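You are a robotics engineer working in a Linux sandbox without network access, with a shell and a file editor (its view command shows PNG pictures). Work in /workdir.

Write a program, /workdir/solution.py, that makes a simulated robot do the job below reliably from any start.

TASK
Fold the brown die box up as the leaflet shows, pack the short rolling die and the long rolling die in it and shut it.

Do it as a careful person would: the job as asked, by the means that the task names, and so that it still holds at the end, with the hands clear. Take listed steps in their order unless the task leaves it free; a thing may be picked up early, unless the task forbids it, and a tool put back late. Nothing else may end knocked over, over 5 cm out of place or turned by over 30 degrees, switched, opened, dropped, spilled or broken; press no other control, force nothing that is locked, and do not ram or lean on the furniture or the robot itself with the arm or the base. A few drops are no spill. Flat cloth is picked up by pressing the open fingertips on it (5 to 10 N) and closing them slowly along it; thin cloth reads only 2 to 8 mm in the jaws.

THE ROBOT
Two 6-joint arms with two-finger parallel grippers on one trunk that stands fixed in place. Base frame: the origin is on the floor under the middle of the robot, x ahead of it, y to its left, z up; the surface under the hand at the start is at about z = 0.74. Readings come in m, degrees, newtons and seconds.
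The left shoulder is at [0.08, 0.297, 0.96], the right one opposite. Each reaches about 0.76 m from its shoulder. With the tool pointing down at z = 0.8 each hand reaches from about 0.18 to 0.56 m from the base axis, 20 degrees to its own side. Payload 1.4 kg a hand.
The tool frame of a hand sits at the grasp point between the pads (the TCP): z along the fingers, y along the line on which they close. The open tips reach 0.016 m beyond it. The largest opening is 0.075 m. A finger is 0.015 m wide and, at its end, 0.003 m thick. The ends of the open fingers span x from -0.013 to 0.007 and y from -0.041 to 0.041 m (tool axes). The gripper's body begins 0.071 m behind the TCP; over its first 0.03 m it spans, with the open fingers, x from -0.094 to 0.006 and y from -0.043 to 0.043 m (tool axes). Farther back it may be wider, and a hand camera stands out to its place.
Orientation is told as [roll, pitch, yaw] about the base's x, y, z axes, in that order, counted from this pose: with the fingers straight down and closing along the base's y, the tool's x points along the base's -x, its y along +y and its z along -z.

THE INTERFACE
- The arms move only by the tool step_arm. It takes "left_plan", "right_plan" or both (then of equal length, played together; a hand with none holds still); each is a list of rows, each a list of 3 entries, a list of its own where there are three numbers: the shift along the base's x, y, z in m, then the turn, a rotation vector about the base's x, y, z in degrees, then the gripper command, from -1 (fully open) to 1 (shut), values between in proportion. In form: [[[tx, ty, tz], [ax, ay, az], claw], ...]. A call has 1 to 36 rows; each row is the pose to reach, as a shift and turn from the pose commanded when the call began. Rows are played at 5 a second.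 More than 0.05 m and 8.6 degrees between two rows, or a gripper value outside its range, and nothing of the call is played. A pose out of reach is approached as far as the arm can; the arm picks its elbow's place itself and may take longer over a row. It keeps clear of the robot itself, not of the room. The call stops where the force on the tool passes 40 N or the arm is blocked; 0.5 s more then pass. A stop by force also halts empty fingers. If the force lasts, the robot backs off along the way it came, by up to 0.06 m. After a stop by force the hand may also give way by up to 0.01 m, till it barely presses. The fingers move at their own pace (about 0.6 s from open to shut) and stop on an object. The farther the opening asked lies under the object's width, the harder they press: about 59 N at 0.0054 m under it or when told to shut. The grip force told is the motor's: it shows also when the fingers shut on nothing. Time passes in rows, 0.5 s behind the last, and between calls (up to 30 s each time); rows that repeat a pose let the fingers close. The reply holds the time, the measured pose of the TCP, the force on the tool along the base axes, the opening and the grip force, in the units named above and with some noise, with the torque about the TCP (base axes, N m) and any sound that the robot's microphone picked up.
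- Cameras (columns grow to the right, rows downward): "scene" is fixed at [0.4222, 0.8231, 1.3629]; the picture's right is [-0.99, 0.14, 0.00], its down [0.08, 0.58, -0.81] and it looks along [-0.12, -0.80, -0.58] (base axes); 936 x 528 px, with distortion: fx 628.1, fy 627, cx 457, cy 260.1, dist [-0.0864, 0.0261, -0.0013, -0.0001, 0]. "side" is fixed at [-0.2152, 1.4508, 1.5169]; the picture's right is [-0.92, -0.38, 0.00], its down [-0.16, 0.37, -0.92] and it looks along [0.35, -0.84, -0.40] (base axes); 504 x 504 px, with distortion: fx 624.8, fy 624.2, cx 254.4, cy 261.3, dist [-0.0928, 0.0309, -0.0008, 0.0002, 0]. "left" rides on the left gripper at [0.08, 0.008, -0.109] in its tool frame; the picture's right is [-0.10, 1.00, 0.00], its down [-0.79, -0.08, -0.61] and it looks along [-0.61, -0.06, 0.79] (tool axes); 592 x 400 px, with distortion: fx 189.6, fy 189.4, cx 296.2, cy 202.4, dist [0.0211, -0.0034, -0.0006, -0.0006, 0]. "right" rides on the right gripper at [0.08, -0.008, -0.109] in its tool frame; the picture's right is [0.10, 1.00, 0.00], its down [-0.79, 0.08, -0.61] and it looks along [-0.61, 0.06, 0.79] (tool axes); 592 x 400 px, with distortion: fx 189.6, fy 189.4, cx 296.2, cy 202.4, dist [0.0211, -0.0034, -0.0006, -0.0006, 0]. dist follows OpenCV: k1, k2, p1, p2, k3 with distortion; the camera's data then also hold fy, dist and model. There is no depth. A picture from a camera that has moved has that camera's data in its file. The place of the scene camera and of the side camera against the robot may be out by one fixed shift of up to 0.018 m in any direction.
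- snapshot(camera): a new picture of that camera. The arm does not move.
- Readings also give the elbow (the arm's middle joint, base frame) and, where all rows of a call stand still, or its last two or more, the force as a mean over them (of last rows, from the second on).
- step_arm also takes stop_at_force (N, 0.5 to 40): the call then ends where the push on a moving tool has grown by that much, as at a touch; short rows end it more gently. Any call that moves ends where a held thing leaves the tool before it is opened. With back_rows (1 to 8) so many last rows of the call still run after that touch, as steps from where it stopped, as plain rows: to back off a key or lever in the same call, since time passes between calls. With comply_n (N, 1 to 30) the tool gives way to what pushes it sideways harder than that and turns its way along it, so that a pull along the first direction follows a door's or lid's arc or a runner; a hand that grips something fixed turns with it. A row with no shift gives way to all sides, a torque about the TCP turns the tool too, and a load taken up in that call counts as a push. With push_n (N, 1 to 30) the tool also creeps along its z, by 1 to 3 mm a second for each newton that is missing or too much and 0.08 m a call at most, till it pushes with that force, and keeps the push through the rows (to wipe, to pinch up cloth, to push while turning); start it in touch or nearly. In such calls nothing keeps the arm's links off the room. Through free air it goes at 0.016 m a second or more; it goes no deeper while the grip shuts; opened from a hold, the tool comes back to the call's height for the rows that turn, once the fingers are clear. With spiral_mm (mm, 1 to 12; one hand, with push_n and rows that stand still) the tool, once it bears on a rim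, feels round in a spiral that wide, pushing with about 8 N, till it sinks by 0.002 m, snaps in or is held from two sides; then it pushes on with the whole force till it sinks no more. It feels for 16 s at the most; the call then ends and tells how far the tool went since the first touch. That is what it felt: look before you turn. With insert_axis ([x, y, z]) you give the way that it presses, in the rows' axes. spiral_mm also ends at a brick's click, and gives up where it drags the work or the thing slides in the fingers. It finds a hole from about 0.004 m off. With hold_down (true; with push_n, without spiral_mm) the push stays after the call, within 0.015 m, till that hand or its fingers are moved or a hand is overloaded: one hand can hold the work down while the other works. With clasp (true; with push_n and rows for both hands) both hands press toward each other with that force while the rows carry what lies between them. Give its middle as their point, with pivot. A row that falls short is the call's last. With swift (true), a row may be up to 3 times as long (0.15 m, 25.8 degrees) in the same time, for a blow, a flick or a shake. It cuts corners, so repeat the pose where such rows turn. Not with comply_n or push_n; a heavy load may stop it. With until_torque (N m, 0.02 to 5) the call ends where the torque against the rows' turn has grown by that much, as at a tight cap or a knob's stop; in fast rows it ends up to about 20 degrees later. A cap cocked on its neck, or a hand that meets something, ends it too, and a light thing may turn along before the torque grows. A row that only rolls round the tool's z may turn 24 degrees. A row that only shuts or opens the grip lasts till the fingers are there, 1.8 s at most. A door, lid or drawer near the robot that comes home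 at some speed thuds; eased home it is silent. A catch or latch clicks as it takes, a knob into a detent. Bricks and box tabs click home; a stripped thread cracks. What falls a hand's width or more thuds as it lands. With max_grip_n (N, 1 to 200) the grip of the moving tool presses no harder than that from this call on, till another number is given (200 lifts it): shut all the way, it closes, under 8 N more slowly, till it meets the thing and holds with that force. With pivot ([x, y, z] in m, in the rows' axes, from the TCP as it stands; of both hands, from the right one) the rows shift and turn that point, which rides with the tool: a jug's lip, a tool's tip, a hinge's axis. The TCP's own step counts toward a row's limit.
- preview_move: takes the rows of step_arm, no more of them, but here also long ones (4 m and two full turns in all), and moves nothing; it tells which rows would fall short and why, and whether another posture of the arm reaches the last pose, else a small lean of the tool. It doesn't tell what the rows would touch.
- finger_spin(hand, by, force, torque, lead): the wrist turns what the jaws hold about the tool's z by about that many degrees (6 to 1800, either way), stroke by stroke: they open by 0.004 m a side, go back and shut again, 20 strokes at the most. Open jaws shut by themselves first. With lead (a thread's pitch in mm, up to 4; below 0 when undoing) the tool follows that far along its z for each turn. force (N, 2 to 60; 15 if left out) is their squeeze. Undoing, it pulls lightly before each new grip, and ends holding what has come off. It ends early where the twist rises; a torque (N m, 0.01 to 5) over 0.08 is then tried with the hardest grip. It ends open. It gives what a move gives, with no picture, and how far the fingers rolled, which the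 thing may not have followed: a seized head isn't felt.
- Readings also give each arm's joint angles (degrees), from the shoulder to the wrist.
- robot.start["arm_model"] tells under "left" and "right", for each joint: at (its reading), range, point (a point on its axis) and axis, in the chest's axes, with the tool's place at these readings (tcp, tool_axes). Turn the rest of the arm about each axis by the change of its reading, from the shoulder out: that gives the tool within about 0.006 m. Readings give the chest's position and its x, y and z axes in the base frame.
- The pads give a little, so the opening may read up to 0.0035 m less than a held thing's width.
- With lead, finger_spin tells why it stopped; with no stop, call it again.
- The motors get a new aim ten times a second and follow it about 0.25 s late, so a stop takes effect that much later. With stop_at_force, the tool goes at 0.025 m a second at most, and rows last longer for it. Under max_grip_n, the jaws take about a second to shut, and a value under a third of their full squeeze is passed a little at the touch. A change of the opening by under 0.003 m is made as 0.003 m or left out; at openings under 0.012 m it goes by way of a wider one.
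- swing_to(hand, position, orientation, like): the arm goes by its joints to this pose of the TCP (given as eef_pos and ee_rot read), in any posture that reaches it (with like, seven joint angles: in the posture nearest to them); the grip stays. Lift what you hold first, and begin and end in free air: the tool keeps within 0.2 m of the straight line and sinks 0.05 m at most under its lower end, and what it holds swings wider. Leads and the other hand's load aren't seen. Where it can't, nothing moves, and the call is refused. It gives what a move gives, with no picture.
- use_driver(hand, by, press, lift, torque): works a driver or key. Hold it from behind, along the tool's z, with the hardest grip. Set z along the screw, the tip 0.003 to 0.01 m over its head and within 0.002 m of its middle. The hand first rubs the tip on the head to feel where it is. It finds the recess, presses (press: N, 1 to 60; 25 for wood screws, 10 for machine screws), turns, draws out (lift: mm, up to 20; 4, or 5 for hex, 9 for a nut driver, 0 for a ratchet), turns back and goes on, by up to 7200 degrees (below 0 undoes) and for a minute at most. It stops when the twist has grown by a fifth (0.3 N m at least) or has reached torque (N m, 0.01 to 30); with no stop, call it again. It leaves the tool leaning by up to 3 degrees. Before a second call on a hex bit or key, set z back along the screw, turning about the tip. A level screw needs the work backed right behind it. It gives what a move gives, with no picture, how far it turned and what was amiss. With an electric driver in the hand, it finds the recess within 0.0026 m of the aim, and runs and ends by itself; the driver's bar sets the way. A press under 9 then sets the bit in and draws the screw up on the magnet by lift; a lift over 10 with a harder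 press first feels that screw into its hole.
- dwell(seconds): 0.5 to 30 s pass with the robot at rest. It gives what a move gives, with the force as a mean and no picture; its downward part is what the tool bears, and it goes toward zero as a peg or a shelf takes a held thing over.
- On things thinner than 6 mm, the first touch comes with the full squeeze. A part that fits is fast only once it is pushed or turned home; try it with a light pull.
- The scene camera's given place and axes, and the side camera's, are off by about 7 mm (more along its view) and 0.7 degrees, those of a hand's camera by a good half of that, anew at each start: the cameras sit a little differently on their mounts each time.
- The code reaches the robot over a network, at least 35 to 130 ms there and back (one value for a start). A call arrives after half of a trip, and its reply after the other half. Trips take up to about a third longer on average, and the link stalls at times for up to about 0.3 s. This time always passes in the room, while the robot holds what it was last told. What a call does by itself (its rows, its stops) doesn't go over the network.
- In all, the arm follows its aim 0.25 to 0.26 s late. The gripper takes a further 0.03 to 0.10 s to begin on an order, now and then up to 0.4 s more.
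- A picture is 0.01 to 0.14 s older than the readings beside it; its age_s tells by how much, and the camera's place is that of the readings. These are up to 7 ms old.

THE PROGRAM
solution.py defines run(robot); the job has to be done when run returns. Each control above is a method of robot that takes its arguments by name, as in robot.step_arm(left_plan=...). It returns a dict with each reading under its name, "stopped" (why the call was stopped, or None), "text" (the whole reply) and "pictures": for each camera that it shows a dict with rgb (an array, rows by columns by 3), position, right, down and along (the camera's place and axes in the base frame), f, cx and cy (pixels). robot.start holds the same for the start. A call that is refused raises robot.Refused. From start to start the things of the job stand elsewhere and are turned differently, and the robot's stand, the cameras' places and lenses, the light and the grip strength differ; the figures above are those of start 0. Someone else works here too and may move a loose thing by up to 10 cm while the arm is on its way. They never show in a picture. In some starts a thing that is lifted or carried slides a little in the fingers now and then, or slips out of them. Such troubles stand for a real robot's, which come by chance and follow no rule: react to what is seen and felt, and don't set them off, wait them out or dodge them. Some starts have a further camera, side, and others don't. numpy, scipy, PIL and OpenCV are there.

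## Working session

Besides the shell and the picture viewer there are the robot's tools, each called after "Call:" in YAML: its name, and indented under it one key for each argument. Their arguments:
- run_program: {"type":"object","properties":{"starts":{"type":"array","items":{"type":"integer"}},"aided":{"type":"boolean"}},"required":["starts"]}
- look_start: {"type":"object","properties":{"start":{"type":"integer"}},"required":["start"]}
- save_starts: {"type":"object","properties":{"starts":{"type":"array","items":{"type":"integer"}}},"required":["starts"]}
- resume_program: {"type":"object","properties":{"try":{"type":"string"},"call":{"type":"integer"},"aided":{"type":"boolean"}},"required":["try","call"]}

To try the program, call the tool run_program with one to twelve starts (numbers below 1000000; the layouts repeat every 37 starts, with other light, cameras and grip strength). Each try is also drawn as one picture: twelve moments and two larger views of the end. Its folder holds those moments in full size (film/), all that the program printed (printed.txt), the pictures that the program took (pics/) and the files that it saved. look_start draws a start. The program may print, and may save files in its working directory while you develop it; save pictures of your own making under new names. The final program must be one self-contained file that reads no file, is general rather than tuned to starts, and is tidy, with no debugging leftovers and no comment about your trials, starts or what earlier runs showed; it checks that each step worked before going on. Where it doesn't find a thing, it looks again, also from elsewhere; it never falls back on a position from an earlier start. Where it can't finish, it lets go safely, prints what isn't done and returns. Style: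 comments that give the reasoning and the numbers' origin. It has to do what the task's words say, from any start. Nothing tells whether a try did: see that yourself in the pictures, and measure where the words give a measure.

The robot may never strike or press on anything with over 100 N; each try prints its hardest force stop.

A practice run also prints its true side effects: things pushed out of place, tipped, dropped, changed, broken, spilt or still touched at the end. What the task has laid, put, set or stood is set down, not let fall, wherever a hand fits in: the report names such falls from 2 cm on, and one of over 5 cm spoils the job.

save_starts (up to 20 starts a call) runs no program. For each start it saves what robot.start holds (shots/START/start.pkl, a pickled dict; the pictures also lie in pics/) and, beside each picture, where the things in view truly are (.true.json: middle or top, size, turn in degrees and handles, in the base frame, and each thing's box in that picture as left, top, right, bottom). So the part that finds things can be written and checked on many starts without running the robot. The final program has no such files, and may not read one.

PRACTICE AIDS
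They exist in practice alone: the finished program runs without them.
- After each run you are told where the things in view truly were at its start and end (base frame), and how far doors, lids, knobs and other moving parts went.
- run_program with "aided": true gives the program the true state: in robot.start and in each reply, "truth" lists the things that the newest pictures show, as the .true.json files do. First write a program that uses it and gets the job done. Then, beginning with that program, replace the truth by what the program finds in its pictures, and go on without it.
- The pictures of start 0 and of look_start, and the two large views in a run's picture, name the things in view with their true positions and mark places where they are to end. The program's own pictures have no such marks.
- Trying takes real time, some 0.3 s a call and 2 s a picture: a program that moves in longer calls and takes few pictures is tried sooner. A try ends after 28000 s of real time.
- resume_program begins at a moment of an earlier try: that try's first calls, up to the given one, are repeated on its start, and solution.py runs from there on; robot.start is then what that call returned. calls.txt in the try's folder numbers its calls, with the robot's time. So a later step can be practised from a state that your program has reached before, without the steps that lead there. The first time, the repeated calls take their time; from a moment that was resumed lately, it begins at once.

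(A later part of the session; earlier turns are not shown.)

View /workdir/v/leaf.png

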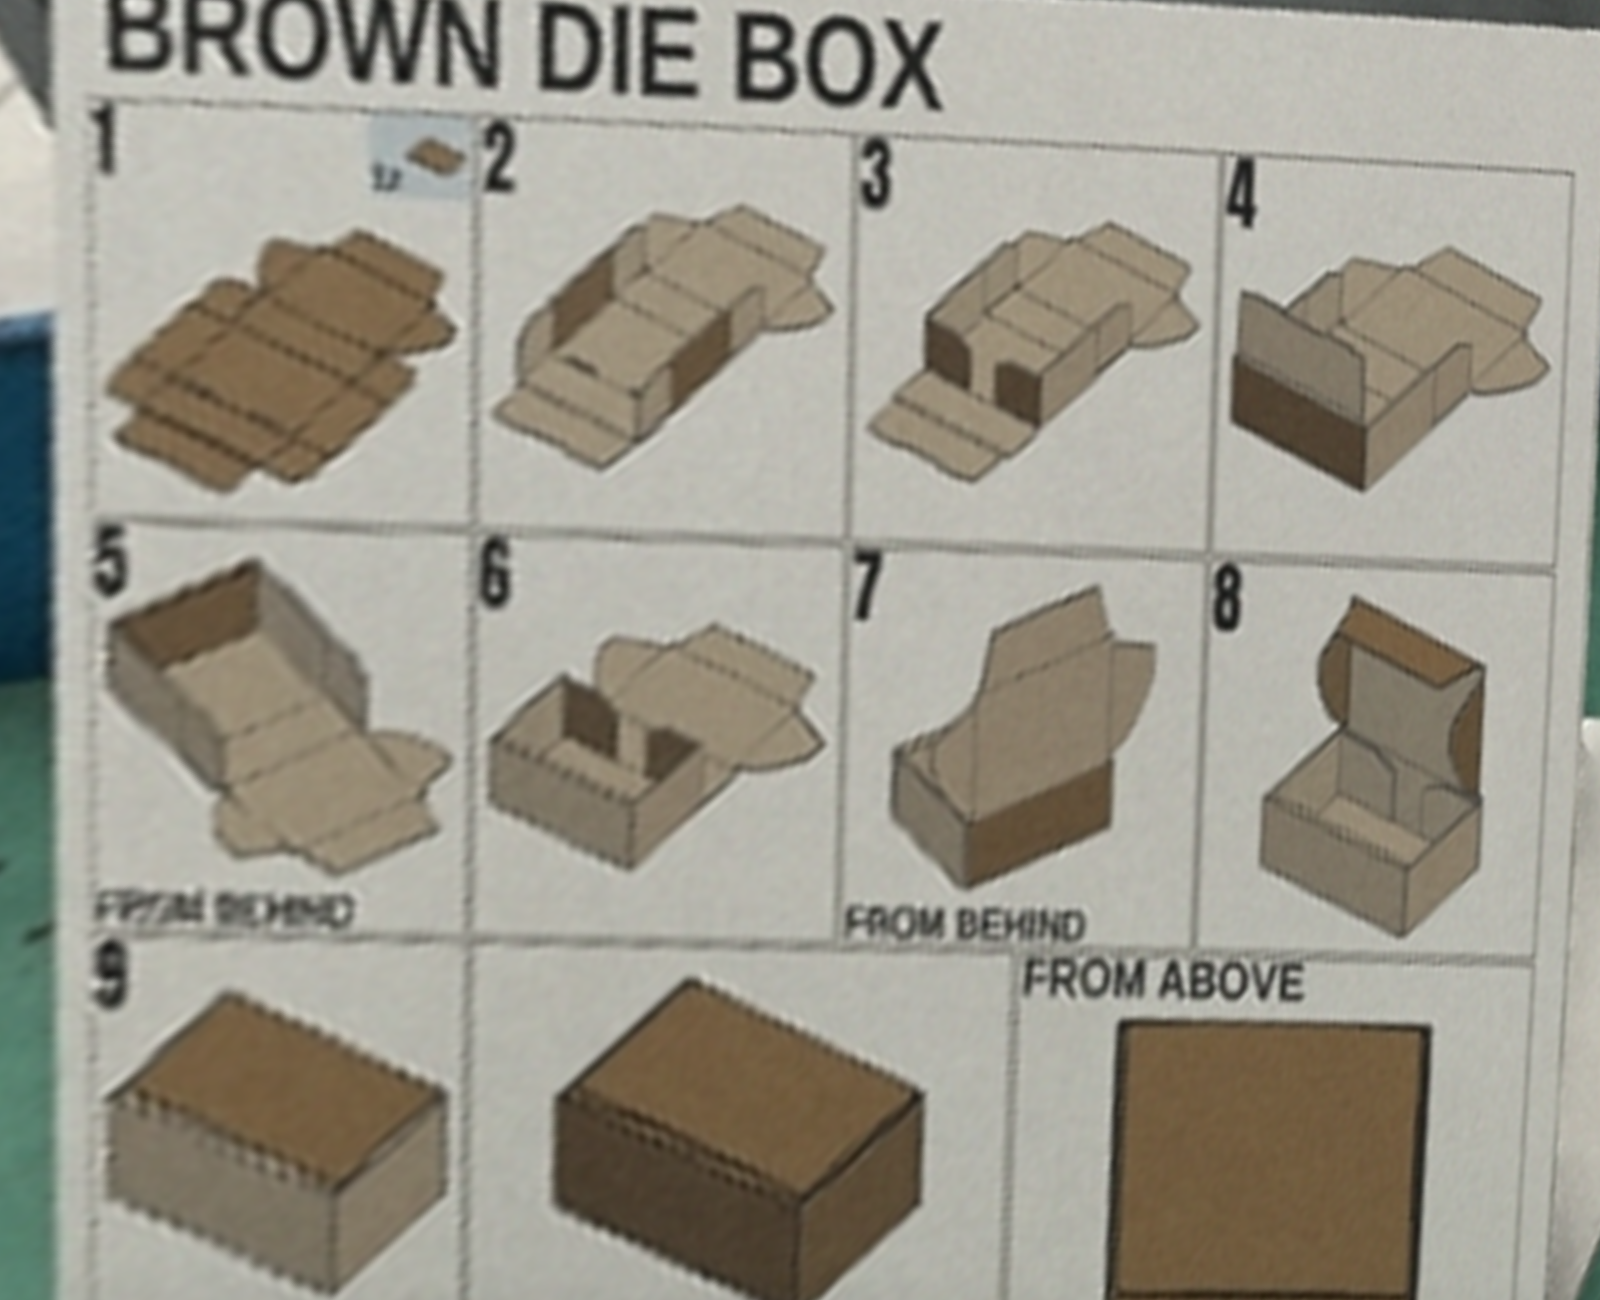

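```bash
cd /workdir; cat > geo.py <<'E'
import json,glob,numpy as np,pickle,cv2
from collections import defaultdict
def truth(s):
    th={}
    for f in glob.glob(f'shots/{s}/pics/*.true.json'):
        for t in json.load(open(f))['things']: th[t['name']]=t
    return th
def frame(th):
    b=th['brown die box']; c=np.array(b['centre'][:2])
    if 'brown die box back wall' in th and 'brown die box inner wall' in th:
        k='brown die box lid' if 'brown die box lid' in th else 'brown die box back wall'
        d=np.array(th[k]['centre'][:2])-np.array(th['brown die box inner wall']['centre'][:2]); a=np.arctan2(d[1],d[0])
    else: a=np.radians(b['yaw']+90)
    return c,a
if __name__=='__main__':
    acc=defaultdict(list)
    for s in range(37):
        th=truth(s)
        if len(th)<16: continue
        c,a=frame(th); R=np.array([[np.cos(a),np.sin(a)],[-np.sin(a),np.cos(a)]])
        for n,t in th.items():
            if 'box' not in n: continue
            for k in('centre','pivot','top','handles'):
                if k in t:
                    p=np.array(t[k]).ravel(); acc[n[14:],k].append(R@(p[:2]-c))
    for k in sorted(acc): print(k,np.round(np.mean(acc[k],0)*1000,1),np.round(np.std(acc[k],0)*1000,1),len(acc[k]))
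    # rectified average
    ims=[]
    for s in [0,2,5,9,10,15,16,17,12,18,19]:
        th=truth(s); c,a=frame(th)
        p=pickle.load(open(f'shots/{s}/start.pkl','rb'))['pictures']['scene']
        S=4
        u,v=np.meshgrid(np.arange(-200*S,280*S)/S/1000,np.arange(150*S,-150*S,-1)/S/1000)
        P=np.stack([c[0]+u*np.cos(a)-v*np.sin(a),c[1]+u*np.sin(a)+v*np.cos(a),0*u+.743],-1)-p['position']
        x=P@p['right']/(P@p['along']); y=P@p['down']/(P@p['along'])
        r2=x*x+y*y;k1,k2,p1,p2,_=p['dist'];g=1+k1*r2+k2*r2*r2
        X=(x*g+2*p1*x*y+p2*(r2+2*x*x))*p['f']+p['cx'];Y=(y*g+p1*(r2+2*y*y)+2*p2*x*y)*p['fy']+p['cy']
        im=cv2.remap(p['rgb'][...,::-1].copy(),X.astype('f4'),Y.astype('f4'),cv2.INTER_CUBIC)
        cv2.imwrite(f'v/rect{s}.png',im)
E
python3 geo.py
```

```text
('', 'centre') [0. 0.] [0. 0.] 27
('back wall', 'centre') [83.2 -0. ] [0.4 0.5] 27
('back wall', 'pivot') [56.6 -0. ] [0.4 0.4] 27
('front wall', 'centre') [-83.3   0.1] [0.5 0.4] 27
('front wall', 'pivot') [-56.6   0.1] [0.4 0.4] 27
('inner wall', 'centre') [-142.7   -0. ] [0.4 0.4] 21
('inner wall', 'handles') [-1.607e+02 -1.000e-01] [0.4 0.4] 21
('inner wall', 'pivot') [-116.5   -0. ] [0.4 0.5] 21
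('inside', 'top') [1.5 0. ] [0.4 0.4] 27
('left back ear', 'centre') [ 82.7 103. ] [0.5 0.5] 26
('left back ear', 'handles') [105.2  92.3] [0.5 0.5] 26
('left back ear', 'pivot') [ 53.4 103.7] [0.5 0.5] 26
('left front ear', 'centre') [-82.6 103.2] [0.5 0.4] 25
('left front ear', 'handles') [-105.3   92.6] [0.5 0.4] 25
('left front ear', 'pivot') [-53.2 103.8] [0.5 0.5] 25
('left lid wing', 'centre') [164.1  90.5] [0.4 0.7] 21
('left lid wing', 'handles') [177.3 108.7] [0.5 0.7] 21
('left lid wing', 'pivot') [161.5  71.9] [0.6 0.6] 21
('left side', 'centre') [1.000e-01 1.032e+02] [0.5 0.4] 27
('left side', 'pivot') [ 0.  76.4] [0.4 0.4] 27
('lid', 'centre') [161.2  -0.2] [0.3 0.6] 27
('lid', 'pivot') [ 1.096e+02 -1.000e-01] [0.4 0.6] 27
('lid flap', 'centre') [234.5  -0.6] [0.4 1.2] 10
('lid flap', 'handles') [249.5  -0.7] [0.4 1.2] 10
('lid flap', 'pivot') [212.5  -0.6] [0.4 1.2] 10
('right back ear', 'centre') [  82.4 -103. ] [0.6 0.5] 25
('right back ear', 'handles') [105.1 -98.9] [0.6 0.5] 25
('right back ear', 'pivot') [  53.1 -103.9] [0.5 0.5] 25
('right front ear', 'centre') [ -82.7 -103. ] [0.4 0.5] 20
('right front ear', 'handles') [-105.5  -98.6] [0.4 0.5] 20
('right front ear', 'pivot') [ -53.2 -103.7] [0.4 0.4] 20
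('right lid wing', 'centre') [163.5 -91. ] [0.5 0.7] 15
('right lid wing', 'handles') [ 176.8 -109.3] [0.6 0.7] 15
('right lid wing', 'pivot') [161.  -72.3] [0.5 0.7] 15
('right side', 'centre') [  -0.2 -103.1] [0.5 0.3] 25
('right side', 'pivot') [ -0.2 -76.6] [0.6 0.4] 25
('wall top', 'centre') [-1.131e+02  1.000e-01] [0.4 0.5] 26
('wall top', 'pivot') [-1.097e+02  1.000e-01] [0.4 0.5] 26
```

View /workdir/v/rect0.png

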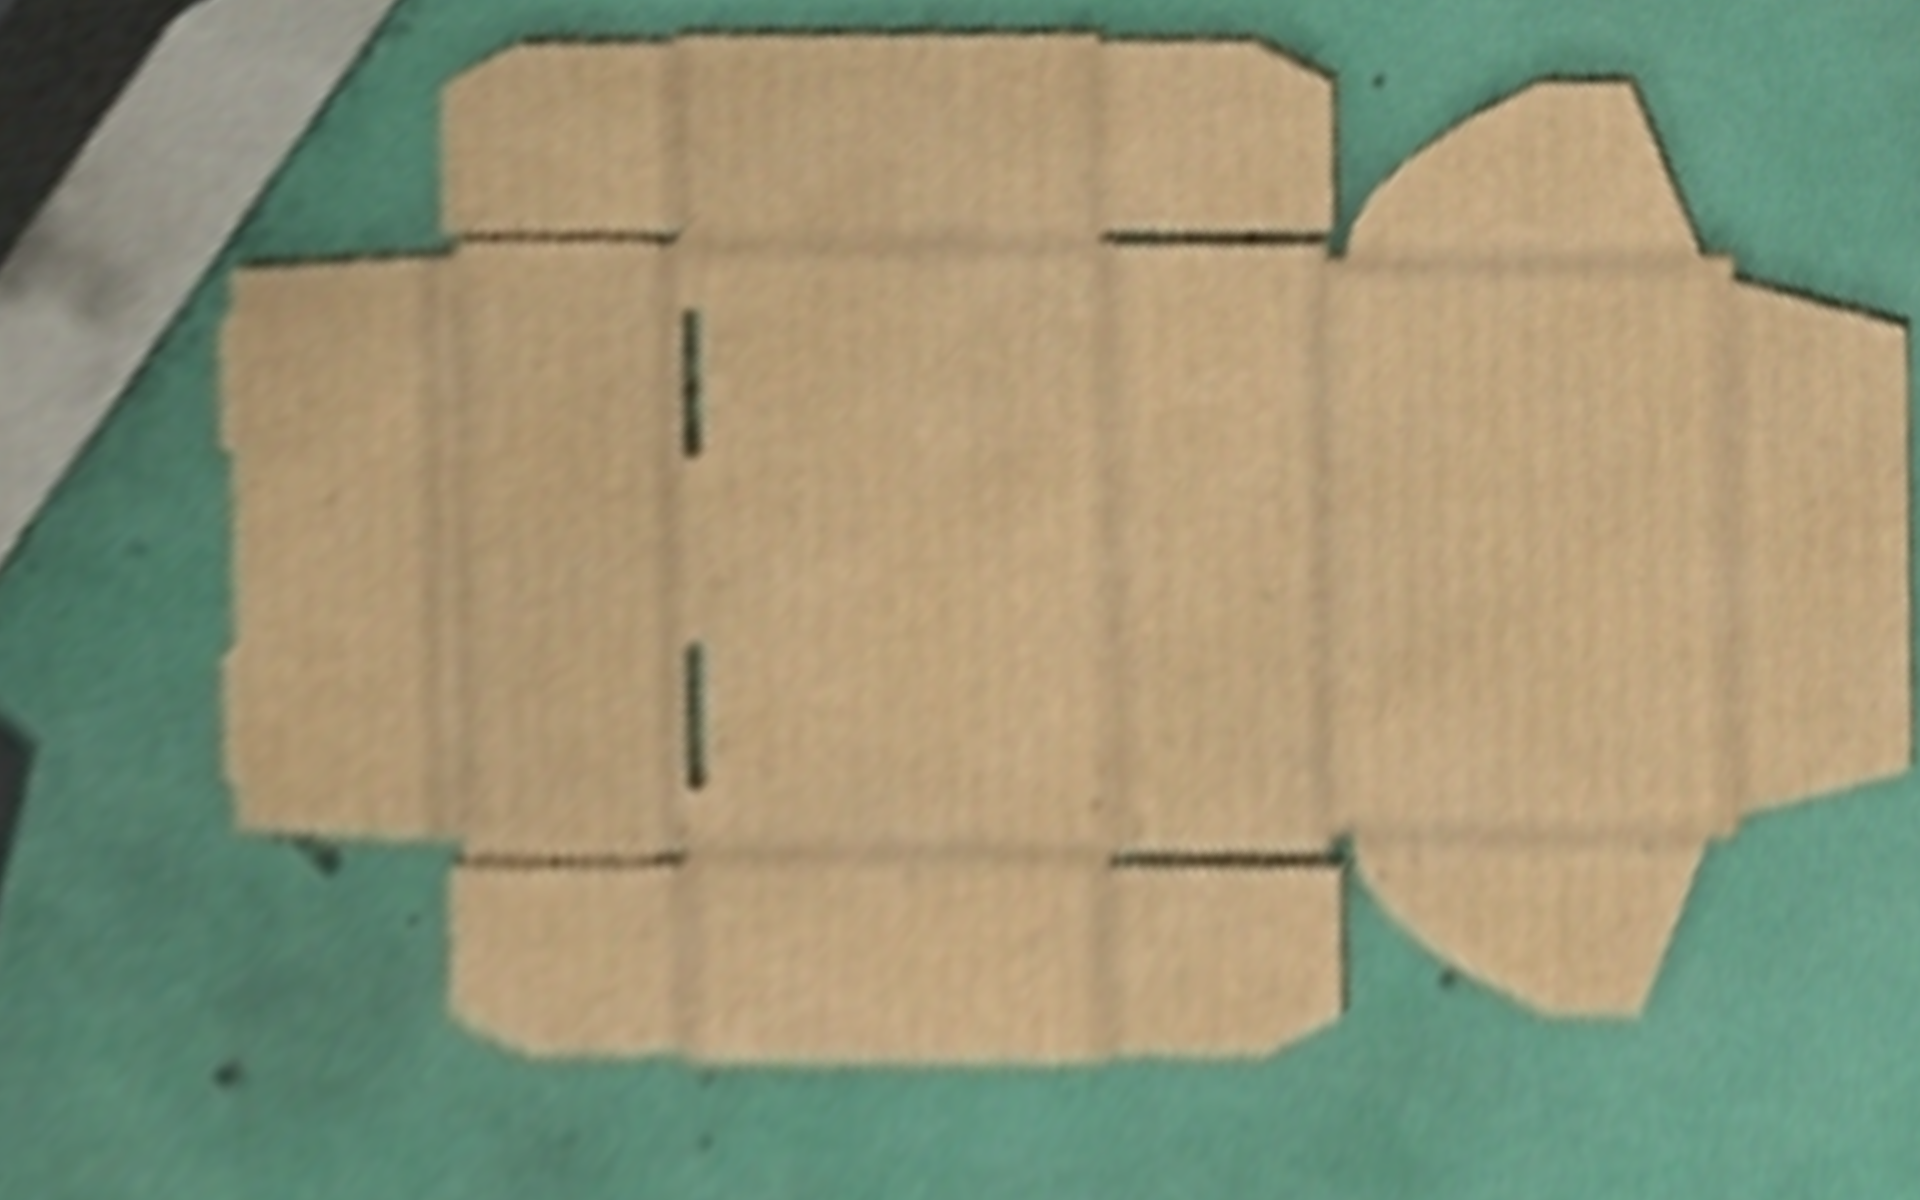

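```bash
cd /workdir
cat > solution.py <<'E'
import numpy as np, time, pickle
def run(robot):
    print([m for m in dir(robot) if not m.startswith('_')])
    t=time.time()
    r=robot.step_arm(left_plan=[[[0,0,-0.01*i],[0,0,0],-1] for i in range(1,9)], right_plan=[[[0.005*i,0,-0.01*i],[0,0,0],1] for i in range(1,9)])
    print(time.time()-t, r.keys(), r['pictures'].keys()); print(r['text'])
    t=time.time()
    r=robot.dwell(seconds=1); print(time.time()-t); print(r['text'])
    t=time.time()
    r=robot.snapshot(camera='left'); print(time.time()-t,r.keys()); print(r['text']); print(len(r['truth']), str(r['truth'])[:600])
    r=robot.preview_move(left_plan=[[[0.5,0,0],[0,0,0],-1]]); print(r['text'])
    t=time.time()
    r=robot.step_arm(left_plan=[[[0,0,-0.01*i],[0,0,0],1] for i in range(1,25)], stop_at_force=6)
    print(time.time()-t, r['stopped']); print(r['text'])
    r=robot.dwell(seconds=1); print(r['text'])
    r=robot.snapshot(camera='left')
    r=robot.snapshot(camera='right')
    r=robot.snapshot(camera='scene')
    r=robot.step_arm(left_plan=[[[0,0,0.01*i],[0,0,0],1] for i in range(1,5)]); print(r['text'])
E
python3 - <<'E'
import pickle,numpy as np
from scipy.spatial.transform import Rotation as Ro
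for s in (0,5):
  m=pickle.load(open(f'/workdir/shots/{s}/start.pkl','rb'))['arm_model']
  for h in m:
    a=m[h]; P=np.array(a['point']); A=np.array(a['axis']); tcp=np.array(a['tcp']); T=np.array(a['tool_axes'])
    tgt=[0,0,0,90,0,90,0]
    for j in range(7):
        if j==2: continue
        R=Ro.from_rotvec(A[j]/np.linalg.norm(A[j])*np.radians(tgt[j]-a['at'][j])).as_matrix()
        P[j+1:]=(P[j+1:]-P[j])@R.T+P[j]; A[j+1:]=A[j+1:]@R.T; tcp=R@(tcp-P[j])+P[j]; T=T@R.T
    print(h,np.round(P,4).tolist(),np.round(A,2).tolist(),np.round(tcp,4),np.round(T,2).tolist())
E
```

```text
left [[0.06, 0.3, -0.0409], [0.08, 0.3, 0.0], [0.08, 0.3, 0.0], [0.08, 0.3, 0.264], [0.325, 0.3, 0.324], [0.399, 0.3, 0.3634], [0.4343, 0.3, 0.3239]] [[0.0, 0.0, -1.0], [0.0, 1.0, 0.0], [0.0, 0.0, 0.0], [0.0, 1.0, 0.0], [0.0, 1.0, 0.0], [0.0, 0.0, 1.0], [-1.0, -0.0, -0.0]] [0.5653 0.3    0.2799] [[-0.0, -0.0, -1.0], [0.0, 1.0, -0.0], [1.0, 0.0, 0.0]]
right [[0.06, -0.3, -0.0409], [0.08, -0.3, 0.0], [0.08, -0.3, 0.0], [0.08, -0.3, 0.264], [0.325, -0.3, 0.324], [0.399, -0.3, 0.3635], [0.4343, -0.3, 0.324]] [[0.0, 0.0, 1.0], [0.0, 1.0, 0.0], [0.0, 0.0, 0.0], [0.0, 1.0, -0.0], [0.0, 1.0, -0.0], [0.0, 0.0, -1.0], [1.0, -0.0, 0.0]] [ 0.5653 -0.2999  0.28  ] [[0.0, 0.0, -1.0], [0.0, 1.0, 0.0], [1.0, -0.0, 0.0]]
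left [[0.06, 0.3, -0.0409], [0.08, 0.3, -0.0], [0.08, 0.3, -0.0], [0.0799, 0.3, 0.264], [0.325, 0.3, 0.324], [0.399, 0.3, 0.3635], [0.4343, 0.3, 0.324]] [[0.0, 0.0, -1.0], [0.0, 1.0, 0.0], [0.0, 0.0, 0.0], [0.0, 1.0, 0.0], [0.0, 1.0, -0.0], [0.0, 0.0, 1.0], [-1.0, 0.0, 0.0]] [0.5654 0.3    0.28  ] [[0.0, -0.0, -1.0], [0.0, 1.0, -0.0], [1.0, -0.0, -0.0]]
right [[0.06, -0.3, -0.0409], [0.08, -0.3, 0.0], [0.08, -0.3, 0.0], [0.0801, -0.2999, 0.264], [0.325, -0.3, 0.324], [0.399, -0.3, 0.3634], [0.4343, -0.3, 0.324]] [[0.0, 0.0, 1.0], [-0.0, 1.0, 0.0], [0.0, 0.0, 0.0], [-0.0, 1.0, 0.0], [-0.0, 1.0, 0.0], [0.0, 0.0, -1.0], [1.0, -0.0, -0.0]] [ 0.5653 -0.3     0.28  ] [[-0.0, -0.0, -1.0], [0.0, 1.0, -0.0], [1.0, -0.0, -0.0]]
```

Call:
run_program:
  starts: [22]
  aided: true

```text
start 22: the program ran to its end; ended at 14 s after 10 calls; force stops 0; side effects: none; picture: runs/003_start22/film.png
truly, at the start (base frame, m): brown die box middle [0.362, -0.063, 0.741], turned -86.0 degrees; short rolling die middle [0.464, 0.232, 0.748], turned -105.0 degrees; brown die box inside top [0.364, -0.063, 0.743], turned -86.0 degrees; long rolling die middle [0.285, -0.327, 0.748], turned -23.0 degrees; brown die box left side middle [0.355, 0.04, 0.741], turned to -0.0 degrees (shut 90.0, open 0.0); brown die box left front ear middle [0.272, 0.033, 0.741], turned to -0.0 degrees (shut 90.0, open 0.0); brown die box left back ear middle [0.437, 0.046, 0.741], turned to 0.0 degrees (shut 90.0, open 0.0); brown die box front wall middle [0.279, -0.07, 0.741], turned to -0.0 degrees (shut 90.0, open 0.0); brown die box right front ear middle [0.288, -0.172, 0.741], turned to -0.0 degrees (shut 90.0, open 0.0); brown die box right side middle [0.37, -0.166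, 0.741], turned to -0.0 degrees (shut 90.0, open 0.0); brown die box wall top middle [0.25, -0.072, 0.741], turned to -0.0 degrees (shut 90.0, open 0.0); brown die box back wall middle [0.446, -0.057, 0.741], turned to -0.0 degrees (shut 90.0, open 0.0); brown die box left lid wing middle [0.519, 0.039, 0.741], turned to 0.0 degrees (shut 90.0, open 0.0); brown die box inner wall middle [0.22, -0.074, 0.741], turned to -0.0 degrees (shut 90.0, open 0.0); brown die box right back ear middle [0.453, -0.16, 0.741], turned to 0.0 degrees (shut 90.0, open 0.0); brown die box lid middle [0.523, -0.051, 0.741], turned to -0.0 degrees (shut 90.0, open 0.0)
truly, at the end (base frame, m): brown die box middle [0.362, -0.063, 0.741], turned -86.0 degrees; short rolling die middle [0.464, 0.232, 0.748], turned -105.0 degrees; brown die box inside top [0.364, -0.063, 0.743], turned -86.0 degrees; long rolling die middle [0.285, -0.327, 0.748], turned -23.0 degrees; brown die box left side middle [0.355, 0.04, 0.741], turned to -0.0 degrees (shut 90.0, open 0.0); brown die box left front ear middle [0.272, 0.033, 0.741], turned to -0.0 degrees (shut 90.0, open 0.0); brown die box left back ear middle [0.437, 0.046, 0.741], turned to 0.0 degrees (shut 90.0, open 0.0); brown die box front wall middle [0.279, -0.07, 0.741], turned to -0.0 degrees (shut 90.0, open 0.0); brown die box wall top middle [0.25, -0.072, 0.741], turned to -0.0 degrees (shut 90.0, open 0.0); brown die box back wall middle [0.446, -0.057, 0.741], turned to -0.0 degrees (shut 90.0, open 0.0); brown die box right side middle [0.37, -0.166, 0.741], turned to -0.0 degrees (shut 90.0, open 0.0); brown die box left lid wing middle [0.519, 0.039, 0.741], turned to 0.0 degrees (shut 90.0, open 0.0); brown die box inner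 wall middle [0.22, -0.074, 0.741], turned to -0.0 degrees (shut 90.0, open 0.0); brown die box right front ear middle [0.288, -0.172, 0.741], turned to -0.0 degrees (shut 90.0, open 0.0); brown die box right back ear middle [0.453, -0.16, 0.741], turned to 0.0 degrees (shut 90.0, open 0.0); brown die box lid middle [0.523, -0.051, 0.741], turned to -0.0 degrees (shut 90.0, open 0.0)
truly, parts that move: brown die box left side turns from 90 (shut) to 0 (open) degrees: -0 at the start, -0 to -0 on the way, -0 at the end; brown die box left front ear turns from 90 (shut) to 0 (open) degrees: -0 at the start, -0 to -0 on the way, -0 at the end; brown die box left back ear turns from 90 (shut) to 0 (open) degrees: 0 at the start, 0 to 0 on the way, 0 at the end; brown die box front wall turns from 90 (shut) to 0 (open) degrees: -0 at the start, -0 to -0 on the way, -0 at the end; brown die box right front ear turns from 90 (shut) to 0 (open) degrees: -0 at the start, -0 to -0 on the way, -0 at the end; brown die box right side turns from 90 (shut) to 0 (open) degrees: -0 at the start, -0 to -0 on the way, -0 at the end; brown die box wall top turns from 90 (shut) to 0 (open) degrees: -0 at the start, -0 to -0 on the way, -0 at the end; brown die box back wall turns from 90 (shut) to 0 (open) degrees: -0 at the start, -0 to -0 on the way, -0 at the end
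sked; the commanded pose now lies on the row's line, as far along as the tool got
t: 10.1
left_eef_pos: [0.33, 0.0764, 0.7575]
left_ee_rot: [-0.3, -1.4, 0.1]
left_wrist_force: [-0.1, 0.5, 0.7]
left_ft_torque: [0.0, -0.03, 0.01]
left_finger_gap: 0.0
left_gripper_force: 44.0
left_joint angles: [35.7, 39.7, 0.0, 104.8, 34.3, 90.6, 35.7]
left_elbow: [0.213, 0.19, 1.1629]
right_eef_pos: [0.3677, -0.2174, 0.9301]
right_ee_rot: [0.9, -1.1, -0.2]
right_wrist_force: [0.1, 1.0, 0.0]
right_ft_torque: [0.01, 0.02, -0.05]
right_finger_gap: 0.0
right_gripper_force: 45.5
right_joint angles: [12.9, 19.1, 0.0, 93.4, 66.2, 89.4, 13.1]
right_elbow: [0.164, -0.2759, 1.2092]
left joints allow a turn about the tool's z of: [160.0, -80.0]
chest position: [0.0001, -0.0, 0.9597]
chest axes: [[1.0, 0.0, 0.0], [0.0, 1.0, 0.0], [0.0, 0.0, 1.0]]
stopped in row 13 (left hand): the force on the tool changed by as much as was asked; the commanded pose now lies on the row's line, as far along as the tool got
t: 11.7
left_eef_pos: [0.33, 0.0764, 0.7575]
left_ee_rot: [-0.3, -1.4, 0.1]
left_wrist_force: [0.6, -0.7, 0.9]
left_mean force: [-0.22, -0.01, 0.43]
left_ft_torque: [0.01, -0.01, -0.01]
left_finger_gap: 0.0
left_gripper_force: 44.7
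left_joint angles: [35.7, 39.7, 0.0, 104.8, 34.2, 90.6, 35.7]
left_elbow: [0.213, 0.19, 1.1629]
right_eef_pos: [0.3677, -0.2174, 0.93]
right_ee_rot: [0.9, -1.1, -0.2]
right_wrist_force: [0.4, 0.0, 1.2]
right_mean force: [0.19, 0.18, 0.34]
right_ft_torque: [0.02, 0.0, -0.01]
right_finger_gap: 0.0
right_gripper_force: 45.1
right_joint angles: [12.9, 19.1, 0.0, 93.4, 66.2, 89.3, 13.1]
right_elbow: [0.164, -0.2759, 1.2092]
chest position: [0.0001, -0.0, 0.9597]
chest axes: [[1.0, 0.0, 0.0], [0.0, 1.0, 0.0], [0.0, 0.0, 1.0]]
t: 13.5
left_eef_pos: [0.327, 0.0791, 0.7885]
left_ee_rot: [0.3, -0.6, 0.0]
left_wrist_force: [-0.1, -0.2, -2.8]
left_ft_torque: [-0.09, -0.07, 0.0]
left_finger_gap: 0.0
left_gripper_force: 44.2
left_joint angles: [35.6, 35.7, 0.0, 103.2, 40.8, 90.6, 35.7]
left_elbow: [0.201, 0.1991, 1.1741]
right_eef_pos: [0.3677, -0.2174, 0.93]
right_ee_rot: [0.9, -1.1, -0.2]
right_wrist_force: [0.0, -0.2, -0.2]
right_ft_torque: [0.0, 0.01, -0.01]
right_finger_gap: 0.0
right_gripper_force: 45.3
right_joint angles: [12.9, 19.1, 0.0, 93.4, 66.2, 89.3, 13.1]
right_elbow: [0.164, -0.2759, 1.2092]
left joints allow a turn about the tool's z of: [160.0, -80.0]
chest position: [0.0001, -0.0, 0.9597]
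chest axes: [[1.0, 0.0, 0.0], [0.0, 1.0, 0.0], [0.0, 0.0, 1.0]]
```

```bash
cd /workdir; ls -R runs/003_start22 | head -50; cat runs/003_start22/calls.txt; grep -vE '^(left_|right_|chest|t:)' runs/003_start22/printed.txt | cut -c1-700; grep -E 'eef_pos|ee_rot' runs/003_start22/printed.txt | head -8
```

```text
runs/003_start22:
calls.txt
film
film.png
pics
printed.txt
solution.py

runs/003_start22/film:
00_0s.png
01_0s.png
02_10s.png
03_10s.png
04_10s.png
05_10s.png
06_12s.png
07_12s.png
08_12s.png
09_12s.png
10_14s.png
11_14s.png

runs/003_start22/pics:
000_left.json
000_left.png
000_right.json
000_right.png
000_scene.json
000_scene.png
000_side.json
000_side.png
003_left.json
003_left.png
008_left.json
008_left.png
009_right.json
009_right.png
010_scene.json
010_scene.png
1 2.3 s step_arm
2 3.9 s dwell
3 4.0 s snapshot
4 4.2 s preview_move
5 10.1 s step_arm
6 11.7 s dwell
7 11.8 s snapshot
8 11.9 s snapshot
9 12.1 s snapshot
10 13.5 s step_arm
['Refused', 'start']
2.4302330017089844 dict_keys(['stopped', 'text', 't', 'left_eef_pos', 'left_ee_rot', 'left_wrist_force', 'left_ft_torque', 'left_finger_gap', 'left_gripper_force', 'left_joint angles', 'left_elbow', 'right_eef_pos', 'right_ee_rot', 'right_wrist_force', 'right_ft_torque', 'right_finger_gap', 'right_gripper_force', 'right_joint angles', 'right_elbow', "left joints allow a turn about the tool's z of", "right joints allow a turn about the tool's z of", 'chest position', 'chest axes', 'truth', 'pictures']) dict_keys([])
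left joints allow a turn about the tool's z of: [160.0, -80.0]
right joints allow a turn about the tool's z of: [110.0, -130.0]
1.3509833812713623
1.1397905349731445 dict_keys(['stopped', 'text', 'taken', 'truth', 'pictures'])
taken
16 [{'name': 'brown die box', 'centre': [0.362, -0.063, 0.741], 'size': [0.153, 0.113, 0.003], 'yaw': -86.0, 'tilt': 0, 'foot_top_z': [0.74, 0.743]}, {'name': 'short rolling die', 'centre': [0.464, 0.232, 0.748], 'size': [0.064, 0.028, 0.016], 'yaw': -105.0, 'tilt': 0, 'foot_top_z': [0.74, 0.756]}, {'name': 'brown die box inside', 'top': [0.364, -0.063, 0.743], 'size': [0.126, 0.076], 'yaw': -86.0}, {'name': 'long rolling die', 'centre': [0.285, -0.327, 0.748], 'size': [0.08, 0.028, 0.016], 'yaw': -23.0, 'tilt': 0, 'foot_top_z': [0.74, 0.756]}, {'name': 'brown die box left side', 'centre': [0.355
left hand would fall short: row 1 (row 1: joint 4 at its end (1 is at the shoulder); short by 0.346 m and 0.0 degrees; no clear posture reaches the last pose from here)
7.472615957260132 stopped in row 13 (left hand): the force on the tool changed by as much as was asked; the commanded pose now lies on the row's line, as far along as the tool got
left joints allow a turn about the tool's z of: [160.0, -80.0]
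stopped in row 13 (left hand): the force on the tool changed by as much as was asked; the commanded pose now lies on the row's line, as far along as the tool got
left joints allow a turn about the tool's z of: [160.0, -80.0]
2.4302330017089844 dict_keys(['stopped', 'text', 't', 'left_eef_pos', 'left_ee_rot', 'left_wrist_force', 'left_ft_torque', 'left_finger_gap', 'left_gripper_force', 'left_joint angles', 'left_elbow', 'right_eef_pos', 'right_ee_rot', 'right_wrist_force', 'right_ft_torque', 'right_finger_gap', 'right_gripper_force', 'right_joint angles', 'right_elbow', "left joints allow a turn about the tool's z of", "right joints allow a turn about the tool's z of", 'chest position', 'chest axes', 'truth', 'pictures']) dict_keys([])
left_eef_pos: [0.3296, 0.079, 0.8803]
left_ee_rot: [-0.4, -1.5, 0.1]
right_eef_pos: [0.3683, -0.2172, 0.93]
right_ee_rot: [1.0, -1.2, -0.2]
left_eef_pos: [0.3284, 0.0794, 0.8793]
left_ee_rot: [-0.3, -1.4, 0.0]
right_eef_pos: [0.3682, -0.2175, 0.9301]
```

```bash
cd /workdir; cat > mont.py <<'E'
import sys,cv2,numpy as np
# usage: mont.py out cols scale file[:x0,y0,x1,y1] ...
out,cols,sc=sys.argv[1],int(sys.argv[2]),float(sys.argv[3]); ims=[]
for a in sys.argv[4:]:
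    f,*c=a.split(':'); im=cv2.imread(f)
    if c: x0,y0,x1,y1=map(int,c[0].split(',')); im=im[y0:y1,x0:x1]
    im=cv2.resize(im,None,fx=sc,fy=sc,interpolation=cv2.INTER_CUBIC if sc>1 else cv2.INTER_AREA)
    cv2.putText(im,f.split('/')[-1][:-4],(4,14),0,.5,(0,255,255),1); ims.append(im)
h=max(i.shape[0] for i in ims);w=max(i.shape[1] for i in ims)
W=np.zeros((h*((len(ims)+cols-1)//cols),w*cols,3),'u1')
for k,i in enumerate(ims): W[k//cols*h:k//cols*h+i.shape[0],k%cols*w:k%cols*w+i.shape[1]]=i
cv2.imwrite(out,W)
E
P=runs/003_start22/pics; python3 mont.py v/m.png 2 1.3 $P/003_left.png $P/008_left.png $P/009_right.png $P/010_scene.png:150,0,742,400
```

```text
(no output)
```

View /workdir/v/m.png

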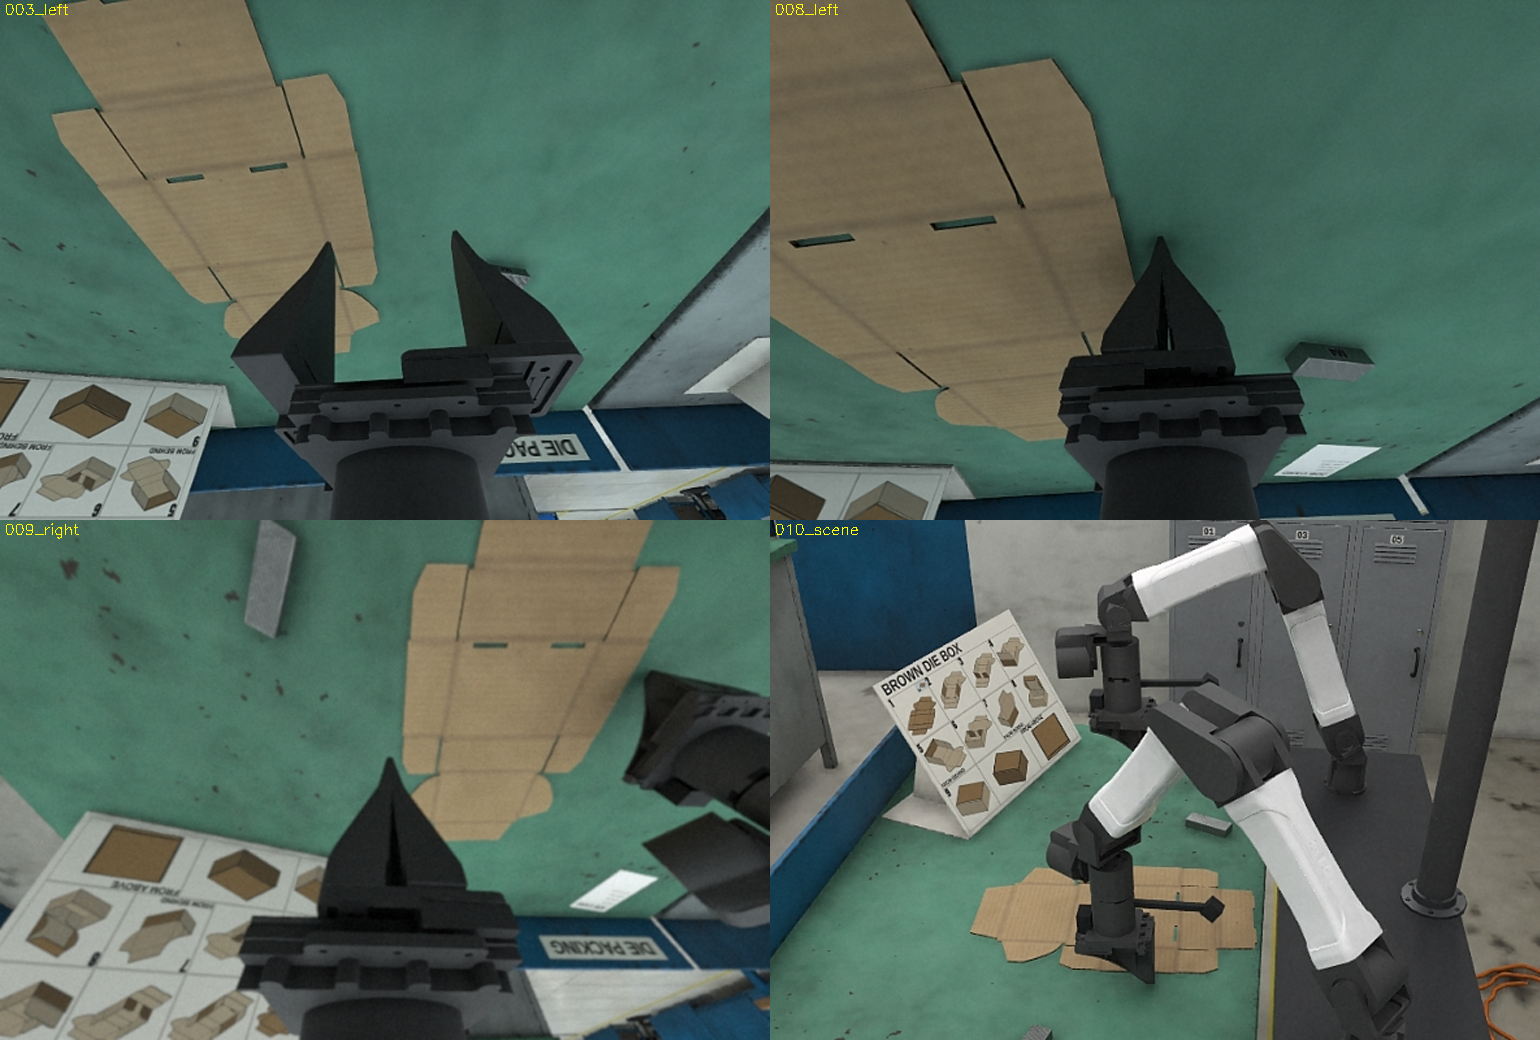

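```bash
cd /workdir; cat > lib0.py <<'E'
import numpy as np, re, json, pickle
from scipy.spatial.transform import Rotation as Ro
R0=np.diag([-1.,1,-1]); SG={'left':1,'right':-1}
def rot(ax,deg):
    ax=np.eye(3)['xyz'.index(ax)] if isinstance(ax,str) else np.asarray(ax,float)/np.linalg.norm(ax)
    return Ro.from_rotvec(ax*np.radians(deg)).as_matrix()
def rpy(r,p,y): return Ro.from_euler('xyz',[r,p,y],degrees=True).as_matrix()@R0
def rv(R): return Ro.from_matrix(R).as_rotvec(degrees=True)
def ik(h,p,R):
    """joint angles (deg; j1, j2, j3, j4, j5-90, j6) and margin (deg)"""
    x,z=R[:,0],R[:,2]; W=np.asarray(p)-.1663*z-.044*x-[.06,.3*SG[h],.96]
    a=np.arctan2(W[1],W[0]); e=np.array([np.cos(a),np.sin(a),0]); n=np.array([-e[1],e[0],0])
    d=np.array([z@e,z[2]]); j5=np.degrees(np.arctan2(z@n,np.hypot(*d))); d/=np.hypot(*d)
    P=np.array([W@e-.02,W[2]])-.074*d; L=np.hypot(*P); c=(L*L-.264**2-.2522**2)/(2*.264*.2522)
    if c>1: return None,-(L-.5162)*1000-1
    b=np.arccos(max(c,-1)); j2=np.degrees(np.arctan2(P[0],P[1])-np.arctan2(.2522*np.sin(b),.264+.2522*np.cos(b)))
    j3=np.degrees(b)+13.76; j4=(np.degrees(np.arctan2(-d[1],d[0]))-j2-j3+90+180)%360-180
    x0=-np.cross(d[0]*e+d[1]*np.array([0,0,1.]),n)
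    j6=np.degrees(np.arctan2(np.cross(x0,x)@z,x0@x))
    q=np.array([np.degrees(a),j2,j3,j4,j5,j6])
    return q,min(118-j2,j2+88,175-j3,j3-13.76,88-abs(j4),88-abs(j5),118-abs(j6))
LOG=open('log.txt','w') if __name__!='lib0' else None
def log(*a):
    print(*[np.round(x,4).tolist() if isinstance(x,(np.ndarray,float)) else x for x in a],file=LOG,flush=True)
SH={'left side':'Ls','right side':'Rs','left front ear':'Lf','right front ear':'Rf','left back ear':'Lb','right back ear':'Rb','front wall':'F','wall top':'T','inner wall':'I','back wall':'B','lid':'Lid','left lid wing':'Lw','right lid wing':'Rw','lid flap':'Fl'}
class Bot:
    def __init__(s,robot,cmd=None):
        s.r=robot; s.last=robot.start; s.th={}; s.n=0; s.note(robot.start)
        s.cmd={h:[*s.meas(h),1-2*s.last[h+'_finger_gap']/.075 if s.last[h+'_gripper_force']<5 else 1] for h in SG}
        for h in SG: s.cmd[h][2]=float(np.clip(s.cmd[h][2],-1,1))
        if cmd: s.cmd=cmd
    def note(s,r):
        for t in r.get('truth',[]): s.th[t['name']]=t
        s.fresh={t['name'] for t in r.get('truth',[])}
    def meas(s,h): return np.array(s.last[h+'_eef_pos']),rpy(*s.last[h+'_ee_rot'])
    def box(s):
        b=s.th['brown die box']; return np.array([*b['centre'][:2],.74]),rot('z',b['yaw']+90)
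    def state(s):
        b=s.th['brown die box']
        return ' '.join('%s=%.0f'%(v,s.th['brown die box '+k]['now']) for k,v in SH.items() if 'brown die box '+k in s.fresh and abs(s.th['brown die box '+k]['now'])>.5)+' box %s y%s t%s'%(b['centre'],b['yaw'],b['tilt'])
    def snap(s,cam):
        r=s.r.snapshot(camera=cam); s.n+=1; s.note(r); return r['pictures'][cam]
    def play(s,paths,tag='',**kw):
        """paths: hand -> list of (p,R,g) rows"""
        n=max(len(v) for v in paths.values())
        for k in range(0,n,36):
            rows={h:[v[min(i,len(v)-1)] for i in range(k,min(n,k+36))] for h,v in paths.items()}
            a={h+'_plan':[[(p-s.cmd[h][0]).tolist(),rv(R@s.cmd[h][1].T).tolist(),float(g)] for p,R,g in v] for h,v in rows.items()}
            r=s.r.step_arm(**a,**kw); s.n+=1; s.last=r; s.note(r)
            m=re.search(r'row (\d+)',r['stopped'] or '')
            for h,v in rows.items():
                if m:
                    i=int(m.group(1))-1; A=s.cmd[h] if i==0 else v[i-1]; B=v[i]; d=B[0]-A[0]
                    t=np.clip((s.meas(h)[0]-A[0])@d/max(d@d,1e-12),0,1)
                    s.cmd[h]=[A[0]+t*d,Ro.from_rotvec(t*rv(B[1]@A[1].T),degrees=True).as_matrix()@A[1],B[2]]
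                else: s.cmd[h]=list(v[-1])
            extra=[l for l in r['text'].split('\n') if l and not re.match('left|right|chest|t:',l)]
            log(s.n,tag,*[x for h in paths for x in (h[0],'e',np.round((s.meas(h)[0]-s.cmd[h][0])*1000,1),'z%.4f'%s.meas(h)[0][2],'F',r[h+'_wrist_force'])],s.state() if s.th else '',[e[:70] for e in extra] or '')
            if r['stopped']: return r
        return r
    def line(s,h,pts,v=.03,w=8):
        """pts: list of (p,R,g), None keeps; v m per row"""
        out=[]; A=s.cmd[h]
        for B in pts:
            B=[A[i] if B[i] is None else B[i] for i in range(3)]; B[0]=np.asarray(B[0],float)
            d=rv(B[1]@A[1].T); n=int(max(1,np.ceil(np.linalg.norm(B[0]-A[0])/v-1e-6),np.ceil(np.linalg.norm(d)/w)))
            for i in range(1,n+1):
                t=i/n; out.append((A[0]+t*(B[0]-A[0]),Ro.from_rotvec(t*d,degrees=True).as_matrix()@A[1],B[2]))
            A=B
        m=min(ik(h,p,R)[1] for p,R,g in out)
        if m<2: log('  MARGIN',h,round(m,1))
        return out
    def go(s,h,p=None,R=None,g=None,v=.03,w=8,tag='',**kw): return s.play({h:s.line(h,[(p,R,g)],v,w)},tag,**kw)
    def save(s): pickle.dump((s.cmd,s.n),open('state.pkl','wb'))
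E
cat > e1.py <<'E'
def run(robot):
    b=Bot(robot)
    b.play({'left':b.line('left',[([.33,.12,.93],None,-1),([.33,.0,.86],rpy(-80,0,0),-1)]),'right':b.line('right',[([.33,-.15,1.0],rpy(0,0,0),-1)])})
    # right camera looking down on the left gripper
    for yaw in (0,):
        R=rot('z',70)@rpy(0,10,0)
        b.go('right',[.34,-.02,1.0],R)
    for roll,g in ((0,-1),(0,1),(90,1),(90,-1),(-90,-1),(-90,1)):
        R=rpy(-80,0,0)@rot('z',roll)
        b.go('left',[.33,.0,.88],R,g); b.go('left',g=g); b.go('left',g=g)
        b.snap('right'); b.snap('scene'); log(b.last['left_eef_pos'],b.last['left_ee_rot'],b.last['left_joint angles'],ik('left',*b.meas('left'))[0])
E
cat lib0.py e1.py > solution.py; python3 -c "
from lib0 import *
print(ik('left',[0.2972, 0.2581, 1.0095],rpy(0.9, 1.1, -0.1)),ik('right',[0.2672, -0.063, 0.9895],rpy(0.1, -0.7, 0.4)))
for roll in (0,90,-90): print(ik('left',[.33,.0,.88],rpy(-80,0,0)@rot('z',roll)))
print(ik('right',[.34,-.02,1.0],rot('z',70)@rpy(0,10,0)))
"
cat > top.py <<'E'
from geo import *
def proj(p,P):
    P=P-p['position']; d=P@p['along']; x=P@p['right']/d; y=P@p['down']/d
    r2=x*x+y*y;k1,k2,p1,p2,_=p['dist'];g=1+k1*r2+k2*r2*r2
    X=(x*g+2*p1*x*y+p2*(r2+2*x*x))*p['f']+p['cx'];Y=(y*g+p1*(r2+2*y*y)+2*p2*x*y)*p['fy']+p['cy']
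    X[(d<0)|(r2>5)]=-10
    return X.astype('f4'),Y.astype('f4')
ims=[]
for s in range(37):
    th=truth(s); c,a=frame(th)
    ps=pickle.load(open(f'shots/{s}/start.pkl','rb'))['pictures']
    y,x=np.meshgrid(np.arange(600,-600,-4)/1000,np.arange(900,50,-4)/1000)
    P=np.stack([x,y,0*x+.74],-1); out=np.zeros(x.shape+(3,),'u1'); done=np.zeros(x.shape,bool)
    for cam in('scene','left','right','side'):
        X,Y=proj(ps[cam],P); im=cv2.remap(ps[cam]['rgb'][...,::-1].copy(),X,Y,cv2.INTER_LINEAR)
        if cam=='scene': out=im.copy()
        hsv=cv2.cvtColor(im,cv2.COLOR_BGR2HSV); m=(hsv[...,1]>60)&(hsv[...,0]>8)&(hsv[...,0]<92)&(hsv[...,2]>50)&~done
        out[m]=im[m]; done|=m
    for xx in(.2,.3,.4,.5): cv2.line(out,(145,int((.9-xx)*250)),(155,int((.9-xx)*250)),(0,0,255))
    cv2.putText(out,str(s),(4,14),0,.5,(0,255,255),1); ims.append(out)
while len(ims)%6: ims.append(0*out)
cv2.imwrite('v/m.png',np.vstack([np.hstack(ims[i:i+6]) for i in range(0,len(ims),6)]))
E
python3 top.py
```

```text
(array([-8.9121624 ,  4.02550032, 93.92258893, 83.27678597,  0.72087471,
       -8.81122844]), np.float64(4.723214033524471)) (array([43.56683334, 15.7030908 , 84.37983627, 79.33809422, -0.40594182,
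       43.16417141]), np.float64(8.661905780535108))
(array([-23.45323791,  36.68900029, 134.47887307, -57.272994  ,
       -64.61506808, -68.18592328]), np.float64(23.384931916074606))
(array([-28.05050758,  22.8994651 , 144.00694629, -56.35214623,
       -60.35720259,  18.05034118]), np.float64(27.642797411655458))
(array([ -25.4658571 ,   45.55698577,  143.17416547,  -76.43318916,
        -62.76355932, -159.96713354]), np.float64(-41.967133542277395))
(None, np.float64(-12.960949214877559))
```

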